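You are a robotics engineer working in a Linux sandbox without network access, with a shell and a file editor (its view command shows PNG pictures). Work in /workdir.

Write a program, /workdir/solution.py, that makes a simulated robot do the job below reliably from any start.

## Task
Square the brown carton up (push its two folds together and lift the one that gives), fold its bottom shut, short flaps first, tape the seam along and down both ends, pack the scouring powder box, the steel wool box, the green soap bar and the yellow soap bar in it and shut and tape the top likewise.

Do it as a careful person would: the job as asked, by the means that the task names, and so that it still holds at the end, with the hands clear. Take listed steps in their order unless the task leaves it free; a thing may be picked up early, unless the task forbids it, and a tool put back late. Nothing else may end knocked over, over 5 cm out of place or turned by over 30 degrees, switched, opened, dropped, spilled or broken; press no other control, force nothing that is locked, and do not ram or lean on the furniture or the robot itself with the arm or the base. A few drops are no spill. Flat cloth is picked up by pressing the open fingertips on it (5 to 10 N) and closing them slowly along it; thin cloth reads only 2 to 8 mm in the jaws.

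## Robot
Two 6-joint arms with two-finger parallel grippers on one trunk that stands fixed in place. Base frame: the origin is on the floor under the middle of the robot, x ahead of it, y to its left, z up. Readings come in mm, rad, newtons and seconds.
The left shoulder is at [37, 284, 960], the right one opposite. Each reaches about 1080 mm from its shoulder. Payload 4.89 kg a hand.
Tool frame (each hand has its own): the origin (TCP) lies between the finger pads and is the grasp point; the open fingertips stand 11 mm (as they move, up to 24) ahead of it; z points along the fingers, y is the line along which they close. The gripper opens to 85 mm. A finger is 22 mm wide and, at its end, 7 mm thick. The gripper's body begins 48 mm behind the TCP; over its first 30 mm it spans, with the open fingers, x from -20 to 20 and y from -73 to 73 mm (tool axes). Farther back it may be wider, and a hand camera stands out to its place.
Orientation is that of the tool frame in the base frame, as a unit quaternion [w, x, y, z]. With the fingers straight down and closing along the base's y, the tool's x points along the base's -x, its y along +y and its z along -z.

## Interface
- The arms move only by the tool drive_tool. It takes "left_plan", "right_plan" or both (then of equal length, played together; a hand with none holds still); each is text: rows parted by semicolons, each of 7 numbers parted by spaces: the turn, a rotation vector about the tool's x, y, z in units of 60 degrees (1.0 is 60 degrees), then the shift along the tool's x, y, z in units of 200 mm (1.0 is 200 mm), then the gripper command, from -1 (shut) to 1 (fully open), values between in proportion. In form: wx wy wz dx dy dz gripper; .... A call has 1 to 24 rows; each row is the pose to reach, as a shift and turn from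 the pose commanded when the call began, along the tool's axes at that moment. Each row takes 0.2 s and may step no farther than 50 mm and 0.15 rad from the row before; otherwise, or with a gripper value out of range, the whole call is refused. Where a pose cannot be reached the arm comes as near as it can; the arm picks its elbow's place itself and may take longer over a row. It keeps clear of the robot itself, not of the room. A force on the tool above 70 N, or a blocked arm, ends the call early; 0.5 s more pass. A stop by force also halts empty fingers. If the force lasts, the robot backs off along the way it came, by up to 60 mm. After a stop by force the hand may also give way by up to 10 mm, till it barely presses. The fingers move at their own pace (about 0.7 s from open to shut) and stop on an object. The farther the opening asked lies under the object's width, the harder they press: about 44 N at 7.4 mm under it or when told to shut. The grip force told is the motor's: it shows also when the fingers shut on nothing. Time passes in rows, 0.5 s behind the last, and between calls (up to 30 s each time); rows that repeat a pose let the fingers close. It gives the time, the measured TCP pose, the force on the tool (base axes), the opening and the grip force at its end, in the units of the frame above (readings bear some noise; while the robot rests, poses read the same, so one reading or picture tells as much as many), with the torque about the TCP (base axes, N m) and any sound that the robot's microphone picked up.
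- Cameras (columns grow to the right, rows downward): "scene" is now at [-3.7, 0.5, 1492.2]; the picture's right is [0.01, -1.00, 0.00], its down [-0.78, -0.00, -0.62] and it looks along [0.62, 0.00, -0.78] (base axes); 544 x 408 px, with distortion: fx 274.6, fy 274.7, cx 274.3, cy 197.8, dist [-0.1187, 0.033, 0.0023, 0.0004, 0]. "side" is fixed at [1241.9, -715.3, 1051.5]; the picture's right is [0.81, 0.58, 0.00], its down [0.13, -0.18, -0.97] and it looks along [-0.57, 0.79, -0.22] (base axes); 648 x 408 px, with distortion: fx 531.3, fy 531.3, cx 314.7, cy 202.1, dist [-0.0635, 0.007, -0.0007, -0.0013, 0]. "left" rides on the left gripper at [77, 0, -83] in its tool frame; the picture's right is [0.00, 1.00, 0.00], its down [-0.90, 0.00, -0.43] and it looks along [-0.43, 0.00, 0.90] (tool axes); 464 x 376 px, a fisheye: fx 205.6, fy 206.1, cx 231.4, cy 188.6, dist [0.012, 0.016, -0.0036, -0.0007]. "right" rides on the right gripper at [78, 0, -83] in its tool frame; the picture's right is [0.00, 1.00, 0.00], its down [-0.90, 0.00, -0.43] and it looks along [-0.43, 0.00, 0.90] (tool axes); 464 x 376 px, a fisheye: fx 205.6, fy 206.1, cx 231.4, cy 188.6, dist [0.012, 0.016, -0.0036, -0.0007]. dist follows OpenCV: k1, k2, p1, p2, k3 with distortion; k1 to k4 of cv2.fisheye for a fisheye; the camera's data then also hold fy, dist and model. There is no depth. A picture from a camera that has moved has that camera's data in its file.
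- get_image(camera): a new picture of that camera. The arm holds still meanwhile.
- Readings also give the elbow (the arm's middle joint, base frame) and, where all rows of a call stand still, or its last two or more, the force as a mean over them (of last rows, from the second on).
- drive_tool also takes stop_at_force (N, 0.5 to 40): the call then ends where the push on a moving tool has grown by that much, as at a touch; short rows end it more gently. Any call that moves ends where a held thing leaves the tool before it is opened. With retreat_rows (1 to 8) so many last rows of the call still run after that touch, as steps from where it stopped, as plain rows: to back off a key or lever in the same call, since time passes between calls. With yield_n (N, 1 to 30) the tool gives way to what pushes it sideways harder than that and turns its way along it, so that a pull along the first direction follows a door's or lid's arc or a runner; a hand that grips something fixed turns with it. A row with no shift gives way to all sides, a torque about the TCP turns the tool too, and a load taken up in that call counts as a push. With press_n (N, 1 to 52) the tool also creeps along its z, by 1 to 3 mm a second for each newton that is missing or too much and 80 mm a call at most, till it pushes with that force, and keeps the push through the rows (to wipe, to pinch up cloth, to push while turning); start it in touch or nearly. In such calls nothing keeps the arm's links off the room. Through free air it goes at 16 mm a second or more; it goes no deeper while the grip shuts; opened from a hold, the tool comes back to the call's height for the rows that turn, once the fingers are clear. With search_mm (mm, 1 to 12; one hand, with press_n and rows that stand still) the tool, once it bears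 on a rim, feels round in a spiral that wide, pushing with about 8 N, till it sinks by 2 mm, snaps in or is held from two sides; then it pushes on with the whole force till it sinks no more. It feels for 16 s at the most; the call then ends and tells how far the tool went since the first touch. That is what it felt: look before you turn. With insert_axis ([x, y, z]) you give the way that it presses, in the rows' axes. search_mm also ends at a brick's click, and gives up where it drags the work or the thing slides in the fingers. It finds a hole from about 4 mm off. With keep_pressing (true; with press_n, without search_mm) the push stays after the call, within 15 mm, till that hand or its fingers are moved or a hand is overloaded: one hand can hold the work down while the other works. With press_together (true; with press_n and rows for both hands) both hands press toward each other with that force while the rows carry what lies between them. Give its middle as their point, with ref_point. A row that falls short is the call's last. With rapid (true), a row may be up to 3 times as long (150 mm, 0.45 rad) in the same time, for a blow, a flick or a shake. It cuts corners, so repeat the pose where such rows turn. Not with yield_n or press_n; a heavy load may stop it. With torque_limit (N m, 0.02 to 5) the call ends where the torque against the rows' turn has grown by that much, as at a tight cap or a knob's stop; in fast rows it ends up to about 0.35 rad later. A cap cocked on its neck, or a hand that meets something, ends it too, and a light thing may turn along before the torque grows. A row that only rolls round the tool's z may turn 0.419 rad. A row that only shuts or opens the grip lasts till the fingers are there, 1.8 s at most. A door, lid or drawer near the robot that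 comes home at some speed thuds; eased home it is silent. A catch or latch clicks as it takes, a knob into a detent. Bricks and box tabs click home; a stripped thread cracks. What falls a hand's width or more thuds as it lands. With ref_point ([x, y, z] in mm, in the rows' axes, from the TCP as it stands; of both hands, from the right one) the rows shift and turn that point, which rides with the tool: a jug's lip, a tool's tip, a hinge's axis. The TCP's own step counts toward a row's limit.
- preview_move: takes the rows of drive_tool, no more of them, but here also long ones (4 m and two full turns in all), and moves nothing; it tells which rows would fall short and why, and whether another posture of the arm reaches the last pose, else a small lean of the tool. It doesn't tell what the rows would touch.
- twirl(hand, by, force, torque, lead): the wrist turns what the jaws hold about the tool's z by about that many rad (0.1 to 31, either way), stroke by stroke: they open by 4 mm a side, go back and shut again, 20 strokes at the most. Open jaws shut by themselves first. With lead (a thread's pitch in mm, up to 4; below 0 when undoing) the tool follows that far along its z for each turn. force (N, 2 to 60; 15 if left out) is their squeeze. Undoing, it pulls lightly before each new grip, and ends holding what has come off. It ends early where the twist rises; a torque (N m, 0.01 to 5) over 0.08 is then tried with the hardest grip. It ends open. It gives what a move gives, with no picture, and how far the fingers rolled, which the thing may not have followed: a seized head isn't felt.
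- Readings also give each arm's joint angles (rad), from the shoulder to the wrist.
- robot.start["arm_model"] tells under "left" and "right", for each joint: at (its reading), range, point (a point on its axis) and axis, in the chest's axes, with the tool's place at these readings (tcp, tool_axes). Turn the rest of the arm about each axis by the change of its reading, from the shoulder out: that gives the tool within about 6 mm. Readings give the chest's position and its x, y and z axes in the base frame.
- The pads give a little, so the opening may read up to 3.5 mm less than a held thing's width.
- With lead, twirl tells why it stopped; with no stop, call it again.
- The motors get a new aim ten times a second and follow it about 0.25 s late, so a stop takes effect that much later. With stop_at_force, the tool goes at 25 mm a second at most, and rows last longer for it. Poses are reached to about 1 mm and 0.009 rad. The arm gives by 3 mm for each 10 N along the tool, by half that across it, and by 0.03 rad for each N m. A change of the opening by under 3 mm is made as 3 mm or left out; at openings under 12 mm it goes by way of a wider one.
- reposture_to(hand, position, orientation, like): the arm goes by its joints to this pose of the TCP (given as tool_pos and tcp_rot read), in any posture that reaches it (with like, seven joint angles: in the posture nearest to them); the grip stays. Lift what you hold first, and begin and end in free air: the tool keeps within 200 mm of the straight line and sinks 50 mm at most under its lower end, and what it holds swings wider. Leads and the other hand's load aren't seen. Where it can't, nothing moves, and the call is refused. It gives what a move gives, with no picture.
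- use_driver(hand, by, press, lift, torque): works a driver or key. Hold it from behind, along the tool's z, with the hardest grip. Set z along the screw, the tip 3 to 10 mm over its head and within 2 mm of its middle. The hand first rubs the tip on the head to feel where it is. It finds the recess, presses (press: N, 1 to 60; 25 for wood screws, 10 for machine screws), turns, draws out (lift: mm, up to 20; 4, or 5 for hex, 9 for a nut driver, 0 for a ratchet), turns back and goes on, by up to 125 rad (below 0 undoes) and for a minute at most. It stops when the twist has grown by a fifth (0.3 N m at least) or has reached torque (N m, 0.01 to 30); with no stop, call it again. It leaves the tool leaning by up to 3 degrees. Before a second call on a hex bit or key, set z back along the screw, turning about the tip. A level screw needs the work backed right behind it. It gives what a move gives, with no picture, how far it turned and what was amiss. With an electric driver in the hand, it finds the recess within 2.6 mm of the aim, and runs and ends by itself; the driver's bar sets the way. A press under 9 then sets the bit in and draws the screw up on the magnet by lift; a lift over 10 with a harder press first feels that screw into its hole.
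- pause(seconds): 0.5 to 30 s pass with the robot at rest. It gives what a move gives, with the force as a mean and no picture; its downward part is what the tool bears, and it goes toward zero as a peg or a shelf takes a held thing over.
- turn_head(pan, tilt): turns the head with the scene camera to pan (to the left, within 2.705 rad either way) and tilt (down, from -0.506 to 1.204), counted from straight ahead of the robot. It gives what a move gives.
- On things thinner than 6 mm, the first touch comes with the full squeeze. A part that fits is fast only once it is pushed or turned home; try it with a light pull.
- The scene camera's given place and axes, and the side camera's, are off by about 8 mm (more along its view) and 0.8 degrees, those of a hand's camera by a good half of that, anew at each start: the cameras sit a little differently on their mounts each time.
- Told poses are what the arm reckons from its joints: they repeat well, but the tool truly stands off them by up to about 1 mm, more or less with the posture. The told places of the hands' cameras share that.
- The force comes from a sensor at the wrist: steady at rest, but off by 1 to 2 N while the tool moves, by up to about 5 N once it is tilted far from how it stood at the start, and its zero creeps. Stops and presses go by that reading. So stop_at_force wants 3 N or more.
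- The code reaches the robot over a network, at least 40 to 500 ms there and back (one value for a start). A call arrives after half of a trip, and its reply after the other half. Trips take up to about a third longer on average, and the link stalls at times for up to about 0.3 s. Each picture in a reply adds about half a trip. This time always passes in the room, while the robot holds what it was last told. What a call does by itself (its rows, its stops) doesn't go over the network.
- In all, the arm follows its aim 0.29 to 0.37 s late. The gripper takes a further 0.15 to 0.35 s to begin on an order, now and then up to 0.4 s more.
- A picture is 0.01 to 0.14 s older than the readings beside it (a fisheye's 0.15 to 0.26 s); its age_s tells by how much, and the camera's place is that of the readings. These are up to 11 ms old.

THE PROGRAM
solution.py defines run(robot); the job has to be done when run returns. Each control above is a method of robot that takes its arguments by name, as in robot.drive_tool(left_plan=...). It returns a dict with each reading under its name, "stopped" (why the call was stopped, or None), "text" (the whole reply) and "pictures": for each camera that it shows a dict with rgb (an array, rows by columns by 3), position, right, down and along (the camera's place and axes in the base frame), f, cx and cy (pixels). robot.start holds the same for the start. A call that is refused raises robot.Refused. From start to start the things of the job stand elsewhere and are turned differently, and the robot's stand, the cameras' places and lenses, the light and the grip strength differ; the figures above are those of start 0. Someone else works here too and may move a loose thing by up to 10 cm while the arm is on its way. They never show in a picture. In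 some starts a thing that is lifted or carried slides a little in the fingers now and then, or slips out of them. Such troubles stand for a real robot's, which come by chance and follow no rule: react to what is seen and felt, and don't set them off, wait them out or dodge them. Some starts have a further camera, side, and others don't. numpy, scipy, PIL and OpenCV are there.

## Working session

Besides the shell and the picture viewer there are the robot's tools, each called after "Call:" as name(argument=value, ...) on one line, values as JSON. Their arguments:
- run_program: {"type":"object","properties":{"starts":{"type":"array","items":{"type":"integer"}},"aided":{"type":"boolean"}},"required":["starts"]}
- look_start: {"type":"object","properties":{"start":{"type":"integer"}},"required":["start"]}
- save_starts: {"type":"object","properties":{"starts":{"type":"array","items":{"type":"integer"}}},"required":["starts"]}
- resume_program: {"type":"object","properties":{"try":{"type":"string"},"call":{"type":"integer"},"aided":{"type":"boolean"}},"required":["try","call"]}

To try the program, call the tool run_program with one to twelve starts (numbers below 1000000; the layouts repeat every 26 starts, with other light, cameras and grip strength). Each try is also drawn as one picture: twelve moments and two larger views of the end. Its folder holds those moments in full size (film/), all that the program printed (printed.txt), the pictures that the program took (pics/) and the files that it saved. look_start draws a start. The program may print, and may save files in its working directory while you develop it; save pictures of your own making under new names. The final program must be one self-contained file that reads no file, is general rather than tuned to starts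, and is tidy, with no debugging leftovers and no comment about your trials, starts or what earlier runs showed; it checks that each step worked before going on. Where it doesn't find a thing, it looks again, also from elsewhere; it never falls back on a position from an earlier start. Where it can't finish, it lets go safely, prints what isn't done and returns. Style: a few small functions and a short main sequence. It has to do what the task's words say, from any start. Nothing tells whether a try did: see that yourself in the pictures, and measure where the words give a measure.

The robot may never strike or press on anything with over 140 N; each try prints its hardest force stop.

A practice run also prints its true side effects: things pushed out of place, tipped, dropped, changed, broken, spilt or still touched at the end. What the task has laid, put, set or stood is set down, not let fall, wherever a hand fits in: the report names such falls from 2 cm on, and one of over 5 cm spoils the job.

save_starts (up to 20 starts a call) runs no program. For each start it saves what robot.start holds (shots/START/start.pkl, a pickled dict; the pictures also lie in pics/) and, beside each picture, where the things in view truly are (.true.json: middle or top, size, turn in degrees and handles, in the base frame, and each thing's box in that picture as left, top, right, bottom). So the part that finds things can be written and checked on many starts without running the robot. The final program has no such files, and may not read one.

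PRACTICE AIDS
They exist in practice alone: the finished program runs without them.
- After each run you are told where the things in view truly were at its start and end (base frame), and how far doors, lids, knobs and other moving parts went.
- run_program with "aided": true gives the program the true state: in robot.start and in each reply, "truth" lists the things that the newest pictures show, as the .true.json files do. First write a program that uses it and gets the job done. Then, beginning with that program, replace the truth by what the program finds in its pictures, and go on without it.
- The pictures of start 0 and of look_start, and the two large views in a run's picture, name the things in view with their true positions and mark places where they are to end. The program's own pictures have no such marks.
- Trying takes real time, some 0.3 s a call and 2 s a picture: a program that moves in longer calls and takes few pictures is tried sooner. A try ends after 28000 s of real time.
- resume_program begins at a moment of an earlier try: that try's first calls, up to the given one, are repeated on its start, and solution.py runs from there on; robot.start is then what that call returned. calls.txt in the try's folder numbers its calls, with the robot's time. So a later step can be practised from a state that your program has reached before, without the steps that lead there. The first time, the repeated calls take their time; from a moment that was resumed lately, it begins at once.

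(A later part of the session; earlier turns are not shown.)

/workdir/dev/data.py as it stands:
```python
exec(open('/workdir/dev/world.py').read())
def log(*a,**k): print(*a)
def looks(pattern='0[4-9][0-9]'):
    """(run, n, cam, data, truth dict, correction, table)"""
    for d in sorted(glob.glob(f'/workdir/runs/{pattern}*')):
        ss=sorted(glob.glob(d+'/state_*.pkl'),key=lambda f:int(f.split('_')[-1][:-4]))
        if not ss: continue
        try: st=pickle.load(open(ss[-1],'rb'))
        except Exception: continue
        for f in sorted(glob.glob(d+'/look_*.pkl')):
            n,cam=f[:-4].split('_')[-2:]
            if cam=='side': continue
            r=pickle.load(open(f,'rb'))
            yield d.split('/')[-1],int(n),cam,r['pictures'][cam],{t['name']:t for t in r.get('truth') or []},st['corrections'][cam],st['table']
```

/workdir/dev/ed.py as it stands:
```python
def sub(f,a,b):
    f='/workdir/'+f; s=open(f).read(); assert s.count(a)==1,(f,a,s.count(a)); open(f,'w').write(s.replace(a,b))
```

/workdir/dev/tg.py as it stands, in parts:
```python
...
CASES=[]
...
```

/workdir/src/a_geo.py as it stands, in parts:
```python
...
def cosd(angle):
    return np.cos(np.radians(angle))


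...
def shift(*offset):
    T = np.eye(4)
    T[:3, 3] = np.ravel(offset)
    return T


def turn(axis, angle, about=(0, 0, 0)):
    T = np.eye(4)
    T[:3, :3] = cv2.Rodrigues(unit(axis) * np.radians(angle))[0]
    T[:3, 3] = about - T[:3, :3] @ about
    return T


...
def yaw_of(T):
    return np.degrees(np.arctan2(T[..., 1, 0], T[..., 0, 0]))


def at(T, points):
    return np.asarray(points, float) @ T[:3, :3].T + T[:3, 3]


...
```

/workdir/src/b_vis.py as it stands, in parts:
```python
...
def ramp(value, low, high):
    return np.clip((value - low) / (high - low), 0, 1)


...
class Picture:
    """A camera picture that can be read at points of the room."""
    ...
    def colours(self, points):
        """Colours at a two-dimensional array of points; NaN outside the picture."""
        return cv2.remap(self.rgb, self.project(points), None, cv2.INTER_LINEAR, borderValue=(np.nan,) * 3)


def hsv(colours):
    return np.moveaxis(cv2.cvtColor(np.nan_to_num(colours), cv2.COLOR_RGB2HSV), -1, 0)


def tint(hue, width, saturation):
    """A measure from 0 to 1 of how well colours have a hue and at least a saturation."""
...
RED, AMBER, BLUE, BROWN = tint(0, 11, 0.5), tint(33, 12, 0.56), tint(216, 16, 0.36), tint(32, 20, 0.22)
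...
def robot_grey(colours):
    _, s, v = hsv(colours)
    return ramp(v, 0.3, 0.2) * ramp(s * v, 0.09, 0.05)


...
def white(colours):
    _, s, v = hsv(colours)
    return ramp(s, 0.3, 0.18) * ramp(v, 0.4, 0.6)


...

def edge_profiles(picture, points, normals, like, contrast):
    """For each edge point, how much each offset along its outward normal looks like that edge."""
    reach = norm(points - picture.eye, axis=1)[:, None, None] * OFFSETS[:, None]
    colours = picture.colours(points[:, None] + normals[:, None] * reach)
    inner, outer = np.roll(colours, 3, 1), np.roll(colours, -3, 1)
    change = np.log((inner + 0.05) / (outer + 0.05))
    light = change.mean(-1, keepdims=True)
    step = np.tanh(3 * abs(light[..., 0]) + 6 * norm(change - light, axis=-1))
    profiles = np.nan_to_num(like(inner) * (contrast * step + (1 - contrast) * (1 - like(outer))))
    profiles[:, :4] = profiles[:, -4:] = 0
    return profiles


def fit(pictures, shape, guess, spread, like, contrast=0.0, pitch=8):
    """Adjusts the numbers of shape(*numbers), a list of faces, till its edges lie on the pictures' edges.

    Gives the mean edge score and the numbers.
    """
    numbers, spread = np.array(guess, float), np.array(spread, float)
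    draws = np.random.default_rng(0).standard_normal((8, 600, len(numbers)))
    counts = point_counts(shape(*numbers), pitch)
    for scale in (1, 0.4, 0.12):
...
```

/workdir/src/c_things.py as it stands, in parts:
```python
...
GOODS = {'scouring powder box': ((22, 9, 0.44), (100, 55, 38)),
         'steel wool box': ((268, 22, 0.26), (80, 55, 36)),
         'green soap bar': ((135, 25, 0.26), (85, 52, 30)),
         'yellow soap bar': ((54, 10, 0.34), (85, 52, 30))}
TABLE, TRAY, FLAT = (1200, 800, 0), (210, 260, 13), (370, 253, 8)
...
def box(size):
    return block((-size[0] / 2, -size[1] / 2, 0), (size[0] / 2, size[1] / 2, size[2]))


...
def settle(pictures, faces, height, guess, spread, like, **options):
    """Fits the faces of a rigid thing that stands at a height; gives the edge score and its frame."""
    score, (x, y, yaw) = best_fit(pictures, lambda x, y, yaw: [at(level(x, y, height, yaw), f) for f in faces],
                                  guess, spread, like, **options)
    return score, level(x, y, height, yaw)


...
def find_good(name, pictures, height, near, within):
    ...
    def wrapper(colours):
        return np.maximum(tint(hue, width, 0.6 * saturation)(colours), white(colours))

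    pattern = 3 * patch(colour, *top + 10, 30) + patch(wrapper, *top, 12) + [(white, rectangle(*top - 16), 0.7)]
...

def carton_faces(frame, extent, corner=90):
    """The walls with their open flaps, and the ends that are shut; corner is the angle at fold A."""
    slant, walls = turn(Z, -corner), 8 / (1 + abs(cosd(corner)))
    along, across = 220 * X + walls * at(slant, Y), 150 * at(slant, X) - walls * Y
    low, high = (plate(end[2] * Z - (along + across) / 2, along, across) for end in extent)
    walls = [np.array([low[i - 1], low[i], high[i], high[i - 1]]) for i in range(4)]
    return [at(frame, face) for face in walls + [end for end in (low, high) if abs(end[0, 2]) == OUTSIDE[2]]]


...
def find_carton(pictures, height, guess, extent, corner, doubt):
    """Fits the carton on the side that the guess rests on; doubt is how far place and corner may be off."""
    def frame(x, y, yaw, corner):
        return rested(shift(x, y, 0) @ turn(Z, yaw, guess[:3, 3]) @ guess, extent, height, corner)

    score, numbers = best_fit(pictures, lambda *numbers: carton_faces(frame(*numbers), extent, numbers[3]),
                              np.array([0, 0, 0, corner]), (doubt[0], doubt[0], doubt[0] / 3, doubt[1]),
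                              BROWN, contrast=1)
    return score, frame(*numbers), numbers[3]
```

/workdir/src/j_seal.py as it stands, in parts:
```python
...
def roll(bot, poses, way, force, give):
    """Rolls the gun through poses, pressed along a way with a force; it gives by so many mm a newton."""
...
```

```bash
cd /workdir && grep -h -B1 -A1 " r3 .*w5[0-9]g\| l3 .*w5[0-9]g" runs/05[2-5]*/log.txt | grep -E "[lr][36] .* w5[0-9]" | sed -e 's/^#[0-9]* t=[0-9]* | //' -e 's/\[[^]]*\] F\[.* \([-0-9.]*\) *\]/\1/' | tr '\n' ';' | cut -c1-1200; echo; cat > /tmp/t.py <<'EOF'
exec(open('/workdir/dev/tg.py').read())
for run,n,name,p,F,tb in CASES:
    if name[0]=='g' and (run,n) in (('054_start41',305),('054_start6',18),('054_start41',303)):
        for sx in (1,-1):
            c=p.colours(at(F,[[(sx*42.5,0,z) for z in (-4,2,8,14,20,26)]])); print(run,n,sx,*[x[0].round(2) for x in hsv(c)])
EOF
python3 /tmp/t.py
```

```text
l3 0.8 w55g6  ;l6 -2.1 w55g6  ;l3 0.8 w54g5  ;l6 -0.5 w54g5  ;r3 0.2 w52g18  ;r6 -2.2 w52g18  ;r3 0.9 w52g18  ;r6 -1.5 w52g17  ;r3  w54g7  ;r6 -2.1 w54g7  ;r3 0.5 w54g6  ;r6 -0.5 w54g6  ;r3 0.3 w52g17  ;r6 -1.7 w52g17  ;r3  w52g17  ;r6 -1.8 w52g17  ;r3 1.2 w55g9  ;r6  w55g8  ;r3 1.2 w54g6  ;r6 -0.2 w54g7  ;r3 0.8 w52g18  ;r6 -2.2 w52g19  ;r3 -1.6 w52g19  ;r3 0.5 w52g20  ;r6 -1.9 w52g19  ;r3 -2.1 w52g19  ;r3 0.2 w52g19  ;r6 -2.5 w52g20  ;r3 -1.5 w52g19  ;r3 0.1 w52g19  ;r6  w52g19  ;r3 1.6 w55g9  ;r6  w55g9  ;l3 -0.6 w54g7  ;l6 -1.8 w54g7  ;r3 2.3 w52g16  ;r6 -0.7 w52g17  ;r3 2.5 w52g17  ;r6 -0.6 w52g17  ;r3 1.1 w54g11  ;r6 0.4 w53 stopped in row 6 (right hand): the held thing left the tool; the commanded pose is now the ;r3 1.5 w54g11  ;r6 -1.6 w54g11  ;l3 -0.1 w54g7  ;l6 -0.8 w54g6  ;r3 -0.4 w52g20  ;r6 -2.2 w52g18  ;r3 -1.7 w52g20  ;r3 1.1 w55g7  ;r6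 -0.3 w55g7  ;r3 0.6 w54g6  ;r6 -0.7 w54g6  ;r3 1.6 w52g20  ;r6 -1.7 w52g19  ;r3 0.1 w52g19  ;r6 -1.8 w52g19  ;

271
054_start41 303 1 [216.05 211.58 182.02 149.38 145.57 142.53] [0.54 0.52 0.47 0.52 0.51 0.54] [0.55 0.46 0.27 0.27 0.3  0.33]
054_start41 303 -1 [105.33 106.62 111.77  87.24  60.   112.76] [0.08 0.07 0.08 0.04 0.02 0.05] [1.   1.   1.   1.   1.   0.99]
054_start41 305 1 [218.   211.34 185.67 162.1  156.83 148.02] [0.52 0.51 0.48 0.5  0.51 0.54] [0.56 0.47 0.32 0.32 0.34 0.39]
054_start41 305 -1 [131.05 131.6  140.78 225.4  207.29 135.59] [0.44 0.46 0.14 0.07 0.05 0.37] [0.86 0.85 0.83 0.71 0.8  0.83]
```

```bash
cd /workdir && cat > /tmp/t.py <<'EOF'
exec(open('/workdir/dev/tg.py').read())
def test(tag,mk,contrast):
    res=[]
    rg=np.random.default_rng(0)
    for run,n,name,p,F,tb in CASES:
        if name[0] not in 'gy': continue
        size=GOODS[name][1]
        sc,G=settle([p],box(size),tb+4,np.array([*F[:2,3],yaw_of(F)])+rg.normal(0,4,3),(8,8,8),mk(name),contrast=contrast,pitch=4)
        D=inv(F)@G; res.append((abs(D[0,3]),abs(D[1,3]),abs(yaw_of(D)),sc,name[0]=='g'))
    res=np.array(res)
    print(tag,contrast,len(res),'bad',(res[:,0]>6)@res[:,4],(res[:,0]>6)@(1-res[:,4]),*np.percentile(res[:,:4],[0,50,90,100],axis=0).T,flush=True)
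def mk1(name):
    (hue,width,sat)=(148,40,.26) if name[0]=='g' else (62,18,.34)
    return lambda c: np.maximum(tint(hue,width,.6*sat)(c),white(c))
def mk2(name):
    (hue,width,sat)=(148,40,.26) if name[0]=='g' else (62,18,.34)
    return lambda c: np.maximum(tint(hue,width,.6*sat)(c),white(c)*ramp(hsv(c)[2],.75,.95))
def mk3(name):
    (hue,width,sat)=(148,40,.26) if name[0]=='g' else (62,18,.34)
    return lambda c: np.maximum(tint(hue,width,.6*sat)(c),.6*white(c)*ramp(hsv(c)[2],.7,.9))
test('wide',mk1,.7); test('bright',mk2,.7); test('bright',mk2,.4); test('dim',mk3,.7); test('dim',mk3,.4)
EOF
python3 /tmp/t.py
```

```text
271
wide 0.7 159 bad 2.0 5.0 [0.01 2.54 4.93 9.91] [0.   1.34 2.48 4.22] [0.   0.45 1.38 3.07] [0.45 0.82 0.9  0.99]
bright 0.7 159 bad 0.0 1.0 [0.02 2.2  4.47 6.05] [0.01 1.11 2.48 4.22] [0.   0.52 1.48 2.58] [0.4  0.8  0.91 0.96]
bright 0.4 159 bad 0.0 1.0 [0.05 2.07 4.52 6.37] [0.   1.09 2.57 4.07] [0.   0.54 2.   3.47] [0.4  0.71 0.87 0.94]
dim 0.7 159 bad 0.0 2.0 [0.   2.22 4.62 6.65] [0.   1.11 2.22 4.4 ] [0.   0.53 1.62 2.68] [0.26 0.76 0.91 0.94]
dim 0.4 159 bad 0.0 1.0 [0.01 2.34 4.99 6.24] [0.02 1.12 2.36 3.97] [0.   0.56 1.89 2.69] [0.25 0.69 0.85 0.93]
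```

```bash
cd /workdir && python3 - <<'EOF'
exec(open('/workdir/dev/ed.py').read())
sub('src/c_things.py','(135, 25, 0.26)','(148, 40, 0.26)')
sub('src/c_things.py','(54, 10, 0.34)','(62, 18, 0.34)')
sub('src/c_things.py','''        return np.maximum(tint(hue, width, 0.6 * saturation)(colours), white(colours))
''','''        return np.maximum(tint(hue, width, 0.6 * saturation)(colours), white(colours) * ramp(colours.max(-1), 0.7, 0.9))
''')
EOF
cat > dev/tk.py <<'EOF'
exec(open('/workdir/dev/data.py').read())
def tc(T):
    g = lambda n: T.get('brown carton' + n)
    f, b, l, r = (g(n) for n in ('', ' back wall', ' left wall', ' right wall'))
    cs = [np.add(p['centre'], q['centre']) / 2 for p, q in ((f, b), (l, r)) if p and q]
    return np.mean(cs, 0) if cs else None
K=[]
for d in sorted(glob.glob('/workdir/runs/05[2-9]*')+glob.glob('/workdir/runs/0[6-9]*')):
    if d.endswith('054_start37'): continue
    sts=sorted(glob.glob(d+'/state_*.pkl'),key=lambda f:int(f.split('_')[-1][:-4])); calls={int(f.split('_')[-1][:-4]):pickle.load(open(f,'rb'))['calls'] for f in sts}
    for f in sorted(glob.glob(d+'/carton_*.pkl')):
        n=int(f[-7:-4]); step=max(k for k,c in calls.items() if c<n)
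        pics,args,r,T=pickle.load(open(f,'rb')); c=tc(T)
        if c is not None and step>3: K.append((d.split('/')[-1],n,step,f,c))
def load(k):
    pics,args,r,T=pickle.load(open(k[3],'rb')); ps=[]
    for data,eye in pics: p=Picture(data); p.eye=eye; ps.append(p)
    return ps,args,r,T
def errors(sel,finder=None):
    out=[]
    for k in sel:
        ps,args,r,T=load(k); sc,F,co=(finder or find_carton)(ps,*args[:-1],(8,2)); out.append((*abs((F[:3,3]-k[4])@F[:3,:3]),sc))
    return np.array(out)
def summary(tag,e): print(tag,len(e),*np.percentile(e,[0,50,90,100],axis=0).T.round(2),flush=True)
EOF
cat > /tmp/t.py <<'EOF'
exec(open('/workdir/dev/tk.py').read())
groups={'pack':[k for k in K if 11<=k[2]<=14],'fold':[k for k in K if k[2] in (6,16)],'shut':[k for k in K if k[2] in (7,8,17,18)]}
for g,sel in groups.items(): summary(g,errors(sel))
src=open('src/b_vis.py').read(); a=src[src.index('def edge_profiles'):src.index('def fit(')]
exec(a.replace("    profiles[:, :4]","    profiles *= 1 - robot_grey(np.roll(outer,-3,1))\n    profiles[:, :4]"))
for g,sel in groups.items(): summary(g+' masked',errors(sel))
EOF
python3 /tmp/t.py
```

```text
pack 28 [ 0.13  3.83  7.22 14.08] [0.6  1.98 3.7  4.53] [0.85 0.95 2.8  2.8 ] [0.49 0.61 0.75 0.8 ]
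fold 21 [0.68 3.78 5.09 5.33] [0.01 1.01 2.07 3.88] [0.25 0.95 1.25 3.05] [0.62 0.67 0.71 0.73]
shut 15 [2.6  4.25 4.78 5.9 ] [0.06 1.62 3.21 3.86] [0.25 0.85 1.05 1.25] [0.55 0.61 0.7  0.72]
pack masked 28 [ 0.52  4.1  11.49 19.96] [0.19 2.06 3.95 4.89] [0.85 0.95 2.8  2.8 ] [0.43 0.55 0.71 0.76]
fold masked 21 [0.27 2.7  5.09 5.38] [0.   1.05 1.69 2.8 ] [0.25 0.95 1.25 3.05] [0.6  0.65 0.7  0.73]
shut masked 15 [2.69 4.17 4.83 5.89] [0.06 1.76 3.31 3.98] [0.25 0.85 1.05 1.25] [0.48 0.6  0.68 0.7 ]
```

```bash
cd /workdir && cat > /tmp/t.py <<'EOF'
exec(open('/workdir/dev/tk.py').read())
groups={'pack':[k for k in K if 11<=k[2]<=14],'fold':[k for k in K if k[2] in (6,16)],'shut':[k for k in K if k[2] in (7,8,17,18)],'turn':[k for k in K if k[2] in (4,10)][::3]}
for g,sel in groups.items():
    out=[]
    for k in sel:
        ps,args,r,T=load(k); F=r[1].copy(); F[:2,3]=k[4][:2]; ext=args[2]
        def shape(x,y,yaw,co,a,b):
            return [at(F@shift(x,y,0)@turn(Z,yaw),f*(1+a/114,1+b/79,1)) for f in carton_faces(np.eye(4),ext,co)]
        if abs(F[2,2])<.5: continue
        sc,nb=fit(ps,shape,np.array([0,0,0,90,0,0]),(3,3,1,2,3,3),BROWN,contrast=1)
        out.append([nb[0]*np.sign(F[0,0]),nb[1]*np.sign(F[1,1]),*nb[4:],sc-r[0]])
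    print(g,len(out),np.median(out,0),np.std(out,0))
EOF
python3 /tmp/t.py
```

```text
pack 28 [ 0.98 -0.08 -2.1  -3.32  0.05] [2.01 0.99 1.97 0.91 0.03]
fold 21 [-1.9  -1.47 -3.94 -2.77  0.06] [2.03 0.79 1.27 1.   0.07]
shut 15 [-0.9  -1.55 -3.95 -1.83  0.04] [1.11 1.23 1.1  1.18 0.03]
turn 15 [-1.15 -1.26 -4.   -2.86  0.05] [1.63 1.12 1.32 1.14 0.07]
```

```bash
cd /workdir && python3 - <<'EOF'
exec(open('/workdir/dev/ed.py').read())
sub('src/c_things.py','''def carton_faces(frame, extent, corner=90):
    """The walls with their open flaps, and the ends that are shut; corner is the angle at fold A."""
    slant, walls = turn(Z, -corner), 8 / (1 + abs(cosd(corner)))
    along, across = 220 * X + walls * at(slant, Y), 150 * at(slant, X) - walls * Y
''','''def carton_faces(frame, extent, corner=90, thickness=4):
    """The walls with their open flaps, and the ends that are shut; corner is the angle at fold A."""
    slant, both = turn(Z, -corner), 2 * thickness / (1 + abs(cosd(corner)))
    along, across = 220 * X + both * at(slant, Y), 150 * at(slant, X) - both * Y
''')
sub('src/c_things.py','''carton_faces(frame(*numbers), extent, numbers[3]),''','''carton_faces(frame(*numbers), extent, numbers[3], TH),''')
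sub('dev/tk.py','step>3','step>=3')
sub('dev/tk.py','''F[:3,:3]),sc))''','''F[:3,:3]),abs(co-(T.get('brown carton left wall') or T.get('brown carton right wall') or {'now':co})['now']),sc))''')
sub('dev/tk.py','''(ps,*args[:-1],(8,2))''','''(ps,*args[:-1],(8,args[-1][1]))''')
EOF
cat > /tmp/t.py <<'EOF'
exec(open('/workdir/dev/tk.py').read())
groups={'square':[k for k in K if k[2]==3][::1][-18:],'pack':[k for k in K if 11<=k[2]<=14],'fold':[k for k in K if k[2] in (6,16)],'shut':[k for k in K if k[2] in (7,8,17,18)],'turn':[k for k in K if k[2] in (4,10)][::4]}
for TH in (4,2,0.5):
    for g,sel in groups.items():
        if TH<4 or g in('square','turn'): summary(f'{TH} {g:6}',errors(sel))
EOF
python3 /tmp/t.py
```

```text
4 square 18 [0.13 1.57 3.29 4.44] [0.16 1.01 2.62 3.22] [0.04 1.54 2.53 2.87] [0.03 2.21 3.83 5.45] [0.65 0.7  0.73 0.75]
4 turn   16 [0.09 1.61 4.5  5.22] [0.1  1.32 2.51 2.63] [0.15 0.85 1.05 1.31] [0.02 1.65 3.58 4.15] [0.66 0.71 0.74 0.76]
2 square 18 [0.31 1.8  3.   3.8 ] [0.1  1.16 1.89 2.15] [0.34 1.29 2.63 3.11] [0.12 0.99 2.38 3.16] [0.66 0.74 0.78 0.8 ]
2 pack   28 [ 0.06  1.89  4.34 15.24] [0.13 1.05 1.73 4.71] [0.85 0.95 2.8  2.8 ] [0.09 0.9  4.09 5.05] [0.53 0.66 0.77 0.82]
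2 fold   21 [0.   0.99 2.59 3.75] [0.1  1.09 1.72 2.47] [0.25 0.95 1.25 3.05] [0.02 0.52 2.22 2.45] [0.63 0.73 0.75 0.76]
2 shut   15 [0.34 1.14 1.69 1.89] [0.02 1.55 3.39 4.88] [0.25 0.85 1.05 1.25] [0.01 0.46 0.89 1.8 ] [0.58 0.65 0.73 0.77]
2 turn   16 [0.34 1.57 3.6  5.45] [0.04 0.68 2.64 3.69] [0.25 0.95 1.48 3.19] [0.06 0.95 1.7  2.79] [0.75 0.77 0.79 0.79]
0.5 square 18 [0.17 1.41 3.33 3.72] [0.03 1.   1.42 1.75] [0.11 1.3  2.66 2.78] [0.27 0.87 2.03 2.12] [0.67 0.75 0.8  0.81]
0.5 pack   28 [ 0.15  1.41  4.45 15.14] [0.1  0.76 1.37 2.07] [0.85 0.95 2.8  2.8 ] [0.04 1.43 3.93 5.11] [0.55 0.67 0.8  0.83]
0.5 fold   21 [0.05 1.55 3.09 3.54] [0.49 1.64 2.72 3.41] [0.25 0.95 1.25 3.05] [0.03 0.63 1.21 1.74] [0.64 0.75 0.78 0.8 ]
0.5 shut   15 [0.01 0.75 1.14 2.04] [0.59 2.52 4.83 5.27] [0.25 0.85 1.05 1.25] [0.01 0.61 1.95 2.49] [0.59 0.68 0.76 0.77]
0.5 turn   16 [0.   1.36 3.05 5.45] [0.08 0.88 2.13 5.64] [0.25 0.95 1.78 4.13] [0.03 0.7  1.93 2.11] [0.71 0.78 0.79 0.83]
```

```bash
cd /workdir && ls && ls src dev && wc -l src/*.py && grep -n "TH" src/c_things.py
```

```text
__pycache__
dev
mk.py
mk.sh
pics
runs
shots
solution.py
src
start0
tmp
dev:
cshow.py
data.py
dbg.py
dv.py
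e1.py
e10.py
e11.py
e12.py
e13.py
e14.py
e15.py
e2.py
e3.py
e4.py
e5.py
e6.py
e7.py
e8.py
e9.py
ed.py
l.sh
lib0.py
lk.py
main.py
s.sh
show.py
tc.py
tg.py
tk.py
util.py
world.py
x1.py
x2.py
x3.py
x4.py
x5.py

src:
a_geo.py
b_vis.py
c_things.py
d_arm.py
e_bot.py
f_poses.py
g_plan.py
h_look.py
i_square.py
j_seal.py
k_pack.py
z_main.py
   98 src/a_geo.py
  194 src/b_vis.py
  149 src/c_things.py
  150 src/d_arm.py
  158 src/e_bot.py
  117 src/f_poses.py
  177 src/g_plan.py
  117 src/h_look.py
  153 src/i_square.py
  151 src/j_seal.py
   90 src/k_pack.py
   65 src/z_main.py
 1619 total
144:    score, numbers = best_fit(pictures, lambda *numbers: carton_faces(frame(*numbers), extent, numbers[3], TH),
```

```bash
cd /workdir && cat src/a_geo.py src/b_vis.py src/c_things.py
```

```text
"""Erects a flat carton, tapes its bottom, packs four goods in it and tapes its top.

Lengths are in mm and angles in degrees, except for joint angles. Poses are 4 x 4 matrices.
"""
import collections
import contextlib
import functools
import itertools

import cv2
import numpy as np
from numpy.linalg import inv, norm
from scipy.ndimage import gaussian_filter1d
from scipy.spatial.transform import Rotation

# ---------------------------------------------------------------- geometry

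X, Y, Z = np.eye(3)


def sind(angle):
    return np.sin(np.radians(angle))


def cosd(angle):
    return np.cos(np.radians(angle))


def unit(v):
    return np.asarray(v, float) / (norm(v, axis=-1, keepdims=True) + 1e-12)


def shift(*offset):
    T = np.eye(4)
    T[:3, 3] = np.ravel(offset)
    return T


def turn(axis, angle, about=(0, 0, 0)):
    T = np.eye(4)
    T[:3, :3] = cv2.Rodrigues(unit(axis) * np.radians(angle))[0]
    T[:3, 3] = about - T[:3, :3] @ about
    return T


def pose(place, z, x):
    """The frame at a place with the given z axis and an x axis as near to x as can be."""
    z, y = unit(z), unit(np.cross(z, x))
    T = shift(place)
    T[:3, :3] = np.transpose([np.cross(y, z), y, z])
    return T


def level(x, y, z, yaw):
    return shift(x, y, z) @ turn(Z, yaw)


def yaw_of(T):
    return np.degrees(np.arctan2(T[..., 1, 0], T[..., 0, 0]))


def at(T, points):
    return np.asarray(points, float) @ T[:3, :3].T + T[:3, 3]


def rotvec(T):
    return Rotation.from_matrix(T[:3, :3]).as_rotvec()


def gap(A, B):
    """Distance and angle between two poses."""
    return norm(A[:3, 3] - B[:3, 3]), np.degrees(norm(rotvec(inv(A) @ B)))


def close(A, B, distance, angle):
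    return max(np.divide(gap(A, B), (distance, angle))) < 1


def between(A, B, share):
    T = shift(A[:3, 3] + share * (B[:3, 3] - A[:3, 3]))
    T[:3, :3] = A[:3, :3] @ cv2.Rodrigues(share * rotvec(inv(A) @ B))[0]
    return T


def plate(corner, one, other):
    return np.asarray(corner, float) + np.array([[0, 0], [1, 0], [1, 1], [0, 1]]) @ np.array([one, other])


def disc(x, y, z, radius):
    return np.array([(x + radius * cosd(a), y + radius * sind(a), z) for a in range(0, 360, 20)])


def block(low, high):
    """The top and the four sides of a box."""
    a, b, c = np.diag(np.subtract(high, low))
    return [plate(high, -a, -b), plate(low, a, c), plate(low, b, c), plate(high, -a, -c), plate(high, -b, -c)]


# ---------------------------------------------------------------- pictures


def ramp(value, low, high):
    return np.clip((value - low) / (high - low), 0, 1)


def white_balanced(rgb):
    """A picture without its colour cast, which shows in its lightest and in its darkest parts."""
    pixels = rgb[abs(rgb.max(-1) - 0.5) < 0.47]
    lightest = pixels[pixels.min(1) >= np.percentile(pixels.min(1), 97)]
    darkest = pixels[pixels.max(1) <= np.percentile(pixels.max(1), 10)]
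    cast = np.sqrt(lightest.mean(0) * darkest.mean(0))
    return np.minimum(rgb * cast.max() / cast, 1)


class Picture:
    """A camera picture that can be read at points of the room."""

    def __init__(self, data, correction=(0, 0, 0)):
        self.data = data
        self.axes = np.array([data['right'], data['down'], data['along']])
        self.eye = data['position'] + correction @ self.axes
        self.rgb = white_balanced(cv2.GaussianBlur(np.asarray(data['rgb'], np.float32), (0, 0), 0.6) / 255)

    def project(self, points):
        ray = (points - self.eye) @ self.axes.T
        k, across = self.data['dist'], norm(ray[..., :2], axis=-1) + 1e-9
        off = np.arctan2(across, ray[..., 2])
        if self.data['model'] == 'fisheye':
            scale = off * np.polyval([*k[::-1], 1], off ** 2) / across
            x, y = ray[..., 0] * scale, ray[..., 1] * scale
            seen = off < 1.09
        else:
            a, b = (ray[..., i] / np.maximum(ray[..., 2], 1) for i in (0, 1))
            r2 = a * a + b * b
            scale = np.polyval([k[4], k[1], k[0], 1], r2)
            x = a * scale + 2 * k[2] * a * b + k[3] * (r2 + 2 * a * a)
            y = b * scale + 2 * k[3] * a * b + k[2] * (r2 + 2 * b * b)
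            seen = off < 1.05
        pixel = np.stack([self.data['cx'] + self.data['f'] * x, self.data['cy'] + self.data['fy'] * y], -1)
        return np.where(seen[..., None], pixel, -9).astype(np.float32)

    def colours(self, points):
        """Colours at a two-dimensional array of points; NaN outside the picture."""
        return cv2.remap(self.rgb, self.project(points), None, cv2.INTER_LINEAR, borderValue=(np.nan,) * 3)


def hsv(colours):
    return np.moveaxis(cv2.cvtColor(np.nan_to_num(colours), cv2.COLOR_RGB2HSV), -1, 0)


def tint(hue, width, saturation):
    """A measure from 0 to 1 of how well colours have a hue and at least a saturation."""
    def likeness(colours):
        h, s, v = hsv(colours)
        return (ramp(abs((h - hue + 180) % 360 - 180), 1.4 * width, 0.6 * width)
                * ramp(s, saturation - 0.08, saturation + 0.08) * ramp(v, 0.06, 0.14))
    return likeness


RED, AMBER, BLUE, BROWN = tint(0, 11, 0.5), tint(33, 12, 0.56), tint(216, 16, 0.36), tint(32, 20, 0.22)


def dark(colours):
    return ramp(hsv(colours)[2], 0.55, 0.3)


def robot_grey(colours):
    _, s, v = hsv(colours)
    return ramp(v, 0.3, 0.2) * ramp(s * v, 0.09, 0.05)


def card(colours):
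    """Brown that is lighter and fuller than most of the brown in view, which is the table's."""
    _, s, v = hsv(colours)
    brown = BROWN(colours)
    common = brown >= min(0.5, brown.max())
    return brown * ramp(s / (np.median(s[common]) + 0.01) + v / (np.median(v[common]) + 0.01), 1.9, 2.4)


def white(colours):
    _, s, v = hsv(colours)
    return ramp(s, 0.3, 0.18) * ramp(v, 0.4, 0.6)


CELL = 4
GROUND = np.stack(np.meshgrid(np.arange(100, 1900, CELL), np.arange(-1100, 1000, CELL), 0, indexing='ij'), -1)[:, :, 0]


def spot(pictures, height, patches, yaws, near=(800, 0), within=800):
    """Finds a level pattern of patches (likeness, outline, weight); gives its score and x, y, yaw."""
    reach = int(max(norm(outline[:, :2], axis=1).max() for _, outline, _ in patches) / CELL) + 2
    i, j = np.nonzero(norm(GROUND[..., :2] - near[:2], axis=-1) < within + reach * CELL)
    ground = GROUND[i.min():i.max(), j.min():j.max()]
    allowed = norm(ground[..., :2] - near[:2], axis=-1) < within
    views = [picture.colours(ground + height * Z) for picture in pictures]
    weights = [1 - robot_grey(view) for view in views]
    maps = {like: np.float32(sum(like(v) * w for v, w in zip(views, weights)) / np.maximum(sum(weights), 0.5))
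            for like, _, _ in patches}
    best = (-np.inf, None)
    for yaw in yaws:
        kernels = {like: 0 for like in maps}
        for like, outline, weight in patches:
            corners = np.int32((at(turn(Z, yaw), outline)[:, 1::-1] / CELL + reach) * 16)
            mask = cv2.fillPoly(np.zeros((2 * reach + 1,) * 2, np.float32), [corners], 1, shift=4)
            kernels[like] += mask * weight / mask.sum()
        score = sum(cv2.filter2D(maps[like], -1, kernels[like], borderType=cv2.BORDER_CONSTANT) for like in maps)
        score *= allowed
        if score.max() > best[0]:
            best = (score.max(), np.array([*ground.reshape(-1, 3)[score.argmax(), :2], yaw], float))
    return best


def point_counts(faces, pitch):
    return np.concatenate([1 + norm(face - np.roll(face, -1, 0), axis=1) // pitch for face in faces]).astype(int)


def edge_points(faces, counts):
    """Points along the faces' edges, the edges' directions and the middles of their faces."""
    starts, ends = np.vstack(faces), np.vstack([np.roll(face, -1, 0) for face in faces])
    middles = np.vstack([face * 0 + face.mean(0) for face in faces])
    edge = np.repeat(np.arange(len(starts)), counts)
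    share = np.concatenate([(np.arange(n) + 0.5) / n for n in counts])[:, None]
    return starts[edge] + share * (ends - starts)[edge], (ends - starts)[edge], middles[edge]


def hidden(points, eye, faces):
    """Which points lie behind one of the faces."""
    result = np.zeros(len(points), bool)
    for face in faces:
        normal = unit(np.cross(face[1] - face[0], face[2] - face[1]))
        behind = (points - face[0]) @ normal * np.sign((eye - face[0]) @ normal) < -1
        sides = (points - eye) @ unit(np.cross(face - eye, np.roll(face, -1, 0) - eye)).T
        result |= behind & ((sides > 0.3).all(1) | (sides < -0.3).all(1))
    return result


OFFSETS = np.arange(-90, 91) * 0.0025


def edge_profiles(picture, points, normals, like, contrast):
    """For each edge point, how much each offset along its outward normal looks like that edge."""
    reach = norm(points - picture.eye, axis=1)[:, None, None] * OFFSETS[:, None]
    colours = picture.colours(points[:, None] + normals[:, None] * reach)
    inner, outer = np.roll(colours, 3, 1), np.roll(colours, -3, 1)
    change = np.log((inner + 0.05) / (outer + 0.05))
    light = change.mean(-1, keepdims=True)
    step = np.tanh(3 * abs(light[..., 0]) + 6 * norm(change - light, axis=-1))
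    profiles = np.nan_to_num(like(inner) * (contrast * step + (1 - contrast) * (1 - like(outer))))
    profiles[:, :4] = profiles[:, -4:] = 0
    return profiles


def fit(pictures, shape, guess, spread, like, contrast=0.0, pitch=8):
    """Adjusts the numbers of shape(*numbers), a list of faces, till its edges lie on the pictures' edges.

    Gives the mean edge score and the numbers.
    """
    numbers, spread = np.array(guess, float), np.array(spread, float)
    draws = np.random.default_rng(0).standard_normal((8, 600, len(numbers)))
    counts = point_counts(shape(*numbers), pitch)
    for scale in (1, 0.4, 0.12):
        faces = shape(*numbers)
        points, ways, middles = edge_points(faces, counts)
        slopes = np.stack([edge_points(shape(*numbers + 0.01 * d), counts)[0] - points for d in np.diag(spread)], -1)
        profiles, gains = [], []
        for picture in pictures:
            ray = points - picture.eye
            normals = unit(np.cross(ray, ways))
            normals *= np.sign(np.sum(normals * (points - middles), 1, keepdims=True))
            seen = ~hidden(points + 2.5 * unit(middles - points), picture.eye, faces)
            seen &= np.isfinite(picture.colours(points[None])[0, :, 0])
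            if seen.any():
                profiles.append(edge_profiles(picture, points[seen], normals[seen], like, contrast))
                gains.append(np.einsum('mi,mik->mk', normals / norm(ray, axis=1, keepdims=True), slopes)[seen])
        if not profiles:
            return 0.0, numbers
        profiles, gains = np.vstack(profiles), np.vstack(gains) * 100 / 0.0025
        mean, root = np.zeros(len(numbers)), scale * np.eye(len(numbers))
        for draw in draws:
            tries = mean + draw @ root.T
            blurred = gaussian_filter1d(profiles, 0.7 + 0.2 * np.median(norm(gains @ root, axis=1)), axis=1)
            index = np.clip(np.rint(tries @ gains.T).astype(int) + 90, 0, 180)
            score = blurred[np.arange(len(gains)), index].mean(1)
            score -= 0.002 * np.sum(((numbers - guess) / spread + tries) ** 2, 1)
            best = tries[np.argsort(-score)[:40]]
            mean = best.mean(0)
            root = np.linalg.cholesky(np.atleast_2d(np.cov(best.T)) + 0.08 * root @ root.T)
        numbers += mean * spread
    index = np.clip(np.rint(gains @ mean).astype(int) + 90, 2, 178)
    return np.max([profiles[np.arange(len(gains)), index + d] for d in (-2, 0, 2)], 0).mean(), numbers


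# ---------------------------------------------------------------- what the things look like

PADS = [face for side in (43.2, -43.2) for face in (
    np.array([(x, side, z) for x, z in ((11, -25.3), (11, 6.7), (8, 11), (-8, 11), (-11, 6.7), (-11, -25.3))]),
    plate((11, side, -25.3), (0, 0.16 * side, 0), (0, 0, 32)))]

GOODS = {'scouring powder box': ((22, 9, 0.44), (100, 55, 38)),
         'steel wool box': ((268, 22, 0.26), (80, 55, 36)),
         'green soap bar': ((148, 40, 0.26), (85, 52, 30)),
         'yellow soap bar': ((62, 18, 0.34), (85, 52, 30))}
TABLE, TRAY, FLAT = (1200, 800, 0), (210, 260, 13), (370, 253, 8)
LEAFLET = plate((-210, 0, 0), (420, 0, 0), (0, 124, 265))
TRAY_FLOOR = 4

# The tape gun lies on its side plate; x points to its head, z is up.
HUB, ROLLER = np.array([36, 7, 53.5]), np.array([141.5, -50.5, 29])
HANDLE = block((-152, -29, 14), (-27, -9, 44))
GUN = HANDLE + [disc(*HUB, 37)]

# The erected carton's frame lies amid its walls; x runs along its seams, z toward its top.
OUTSIDE = np.array([114, 79, 52.5])
TUBE, OPEN_BOX, SHUT_BOX = ((-OUTSIDE - bottom * Z, OUTSIDE + top * Z) for bottom, top in ((74, 74), (0, 74), (0, 0)))
LYING, UPSIDE_DOWN = turn(X, -90), turn(X, 180)

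COVERS = {'robot': [((-200, -560, 650), (170, 560, 800)), ((-10, -490, 800), (130, 490, 1020)),
                    ((-110, -45, 800), (10, 45, 1420)), ((-150, -100, 1450), (60, 100, 1650))],
          'table': [((-600, -400, -60), (600, 400, 0))],
          'clutter, wall and shelf': [((-600, 130, 0), (600, 400, 65)), ((-1500, 400, -700), (1500, 600, 1500)),
                                      ((-600, 60, 715), (900, 420, 1500))],
          'leaflet': [((-210, 0, 0), (210, 100, 297))],
          'tray': [((-105, -130, 0), (105, 130, 15))],
          'flat carton': [((0, -127, 0), (370, 127, 12)), ((370, -65, 0), (410, 65, 12))],
          'gun': [((-20, -62, 0), (154, 62, 58)), ((-153, -30, 0), (-20, -8, 46))],
          **{name: [((-a / 2, -b / 2, 0), (a / 2, b / 2, c))] for name, (_, (a, b, c)) in GOODS.items()}}


def rectangle(length, width, z=0):
    return plate((-length / 2, -width / 2, z), (length, 0, 0), (0, width, 0))


def box(size):
    return block((-size[0] / 2, -size[1] / 2, 0), (size[0] / 2, size[1] / 2, size[2]))


def patch(like, length, width, margin):
    """The pattern of a rectangle that has a look which its surroundings lack."""
    share = length * width / ((length + 2 * margin) * (width + 2 * margin))
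    return [(like, rectangle(length, width), 1 / (1 - share)),
            (like, rectangle(length + 2 * margin, width + 2 * margin), -1 / (1 - share))]


def best_fit(pictures, shape, guess, spread, like, **options):
    """The best of several fits from guesses round the given one."""
    guesses = guess + np.random.default_rng(1).standard_normal((5, len(guess))) * spread * 0.8
    return max((fit(pictures, shape, g, spread, like, **options) for g in [guess, *guesses]), key=lambda f: f[0])


def camera_correction(picture, tool):
    """How far a hand camera truly sits from its told place, in its own axes, judged by the open finger pads."""
    score, offset = best_fit([picture], lambda *offset: [at(tool @ shift(offset), face) for face in PADS],
                             np.zeros(3), (4, 4, 5), dark, contrast=1, pitch=2)
    return score, picture.axes @ tool[:3, :3] @ -offset


def settle(pictures, faces, height, guess, spread, like, **options):
    """Fits the faces of a rigid thing that stands at a height; gives the edge score and its frame."""
    score, (x, y, yaw) = best_fit(pictures, lambda x, y, yaw: [at(level(x, y, height, yaw), f) for f in faces],
                                  guess, spread, like, **options)
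    return score, level(x, y, height, yaw)


def find_table(pictures, table):
    _, guess = spot(pictures, table, patch(BROWN, *TABLE[:2], 60), range(0, 180, 3), (950, 0), 700)
    return settle(pictures, [rectangle(*TABLE)], table, guess, (20, 20, 2), BROWN, contrast=0.5, pitch=25)


def find_leaflet(pictures, table):
    foot = [(white, plate((-205, 0, 0), (410, 0, 0), (0, 20, 0)), 1),
            (BROWN, plate((-250, -30, 0), (500, 0, 0), (0, 22, 0)), 1)]
    _, guess = spot(pictures, table[2, 3] + 5, foot, range(0, 360, 4), table[:3, 3], 280)
    return settle(pictures, [LEAFLET], table[2, 3], guess, (25, 25, 4), white, contrast=0.7, pitch=15)


def find_tray(pictures, height, near, within):
    _, guess = spot(pictures, height + 8, patch(BLUE, *TRAY[:2], 25), range(0, 180, 6), near, within)
    return settle(pictures, [rectangle(*TRAY)], height, guess, (12, 12, 5), BLUE)


def find_flat_carton(pictures, height, near, within):
    """The flat carton's frame has its origin on fold A, the one nearer to the slots, and x toward fold C."""
    _, guess = spot(pictures, height + 8, patch(card, *FLAT[:2], 25), range(0, 180, 5), near, within)
    score, middle = settle(pictures, [rectangle(*FLAT)], height, guess, (14, 14, 5), BROWN, contrast=1)

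    def slots(frame):
        across = [[(150 + d, y, 9) for d in range(-14, 15)] for y in (*range(-115, -55, 4), *range(58, 118, 4))]
        light = np.vstack([picture.colours(at(frame, across)).mean(-1) for picture in pictures])
        return np.nansum(np.minimum(1 - light.min(1) / np.minimum(light[:, 0], light[:, -1]), 0.4))

    return score, max((middle @ turn(Z, a) @ shift(-FLAT[0] / 2, 0, 0) for a in (0, 180)), key=slots)


def find_gun(pictures, height, near, within):
    pattern = [(RED, disc(*HUB, 32), 0.5), (AMBER, disc(*HUB, 54), 0.5), (AMBER, disc(*HUB, 37), -0.25),
               (RED, plate((-150, -36, 0), (120, 0, 0), (0, 34, 0)), 0.5)]
    _, guess = spot(pictures, height + 50, pattern, range(0, 360, 8), near, within)
    return settle(pictures, GUN, height, guess, (10, 10, 8), RED, pitch=4)


def find_good(name, pictures, height, near, within):
    """A good has a coloured wrapper with a white label on top; what shows none of its colour scores low."""
    (hue, width, saturation), size = GOODS[name]
    colour, top = tint(hue, width, saturation), np.array(size[:2])

    def wrapper(colours):
        return np.maximum(tint(hue, width, 0.6 * saturation)(colours), white(colours) * ramp(colours.max(-1), 0.7, 0.9))

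    pattern = 3 * patch(colour, *top + 10, 30) + patch(wrapper, *top, 12) + [(white, rectangle(*top - 16), 0.7)]
    _, guess = spot(pictures, height + TRAY_FLOOR + size[2], pattern, range(0, 180, 10), near, within)
    score, frame = settle(pictures, box(size), height + TRAY_FLOOR, guess, (8, 8, 8), wrapper, contrast=0.7, pitch=4)
    inside = at(frame, np.random.default_rng(0).uniform(*COVERS[name][0], (1, 400, 3)))
    coloured = max(colour(picture.colours(inside)).mean() for picture in pictures)
    return score * np.interp(coloured, [0, 0.04], [0.4, 1]), frame


def carton_faces(frame, extent, corner=90, thickness=4):
    """The walls with their open flaps, and the ends that are shut; corner is the angle at fold A."""
    slant, both = turn(Z, -corner), 2 * thickness / (1 + abs(cosd(corner)))
    along, across = 220 * X + both * at(slant, Y), 150 * at(slant, X) - both * Y
    low, high = (plate(end[2] * Z - (along + across) / 2, along, across) for end in extent)
    walls = [np.array([low[i - 1], low[i], high[i], high[i - 1]]) for i in range(4)]
    return [at(frame, face) for face in walls + [end for end in (low, high) if abs(end[0, 2]) == OUTSIDE[2]]]


def rested(frame, extent, height, corner=90):
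    """The frame of the carton, raised or lowered till its lowest point is at a height."""
    return shift(0, 0, height - np.min(carton_faces(frame, extent, corner), (0, 1))[2]) @ frame


def find_carton(pictures, height, guess, extent, corner, doubt):
    """Fits the carton on the side that the guess rests on; doubt is how far place and corner may be off."""
    def frame(x, y, yaw, corner):
        return rested(shift(x, y, 0) @ turn(Z, yaw, guess[:3, 3]) @ guess, extent, height, corner)

    score, numbers = best_fit(pictures, lambda *numbers: carton_faces(frame(*numbers), extent, numbers[3], TH),
                              np.array([0, 0, 0, corner]), (doubt[0], doubt[0], doubt[0] / 3, doubt[1]),
                              BROWN, contrast=1)
    return score, frame(*numbers), numbers[3]
```

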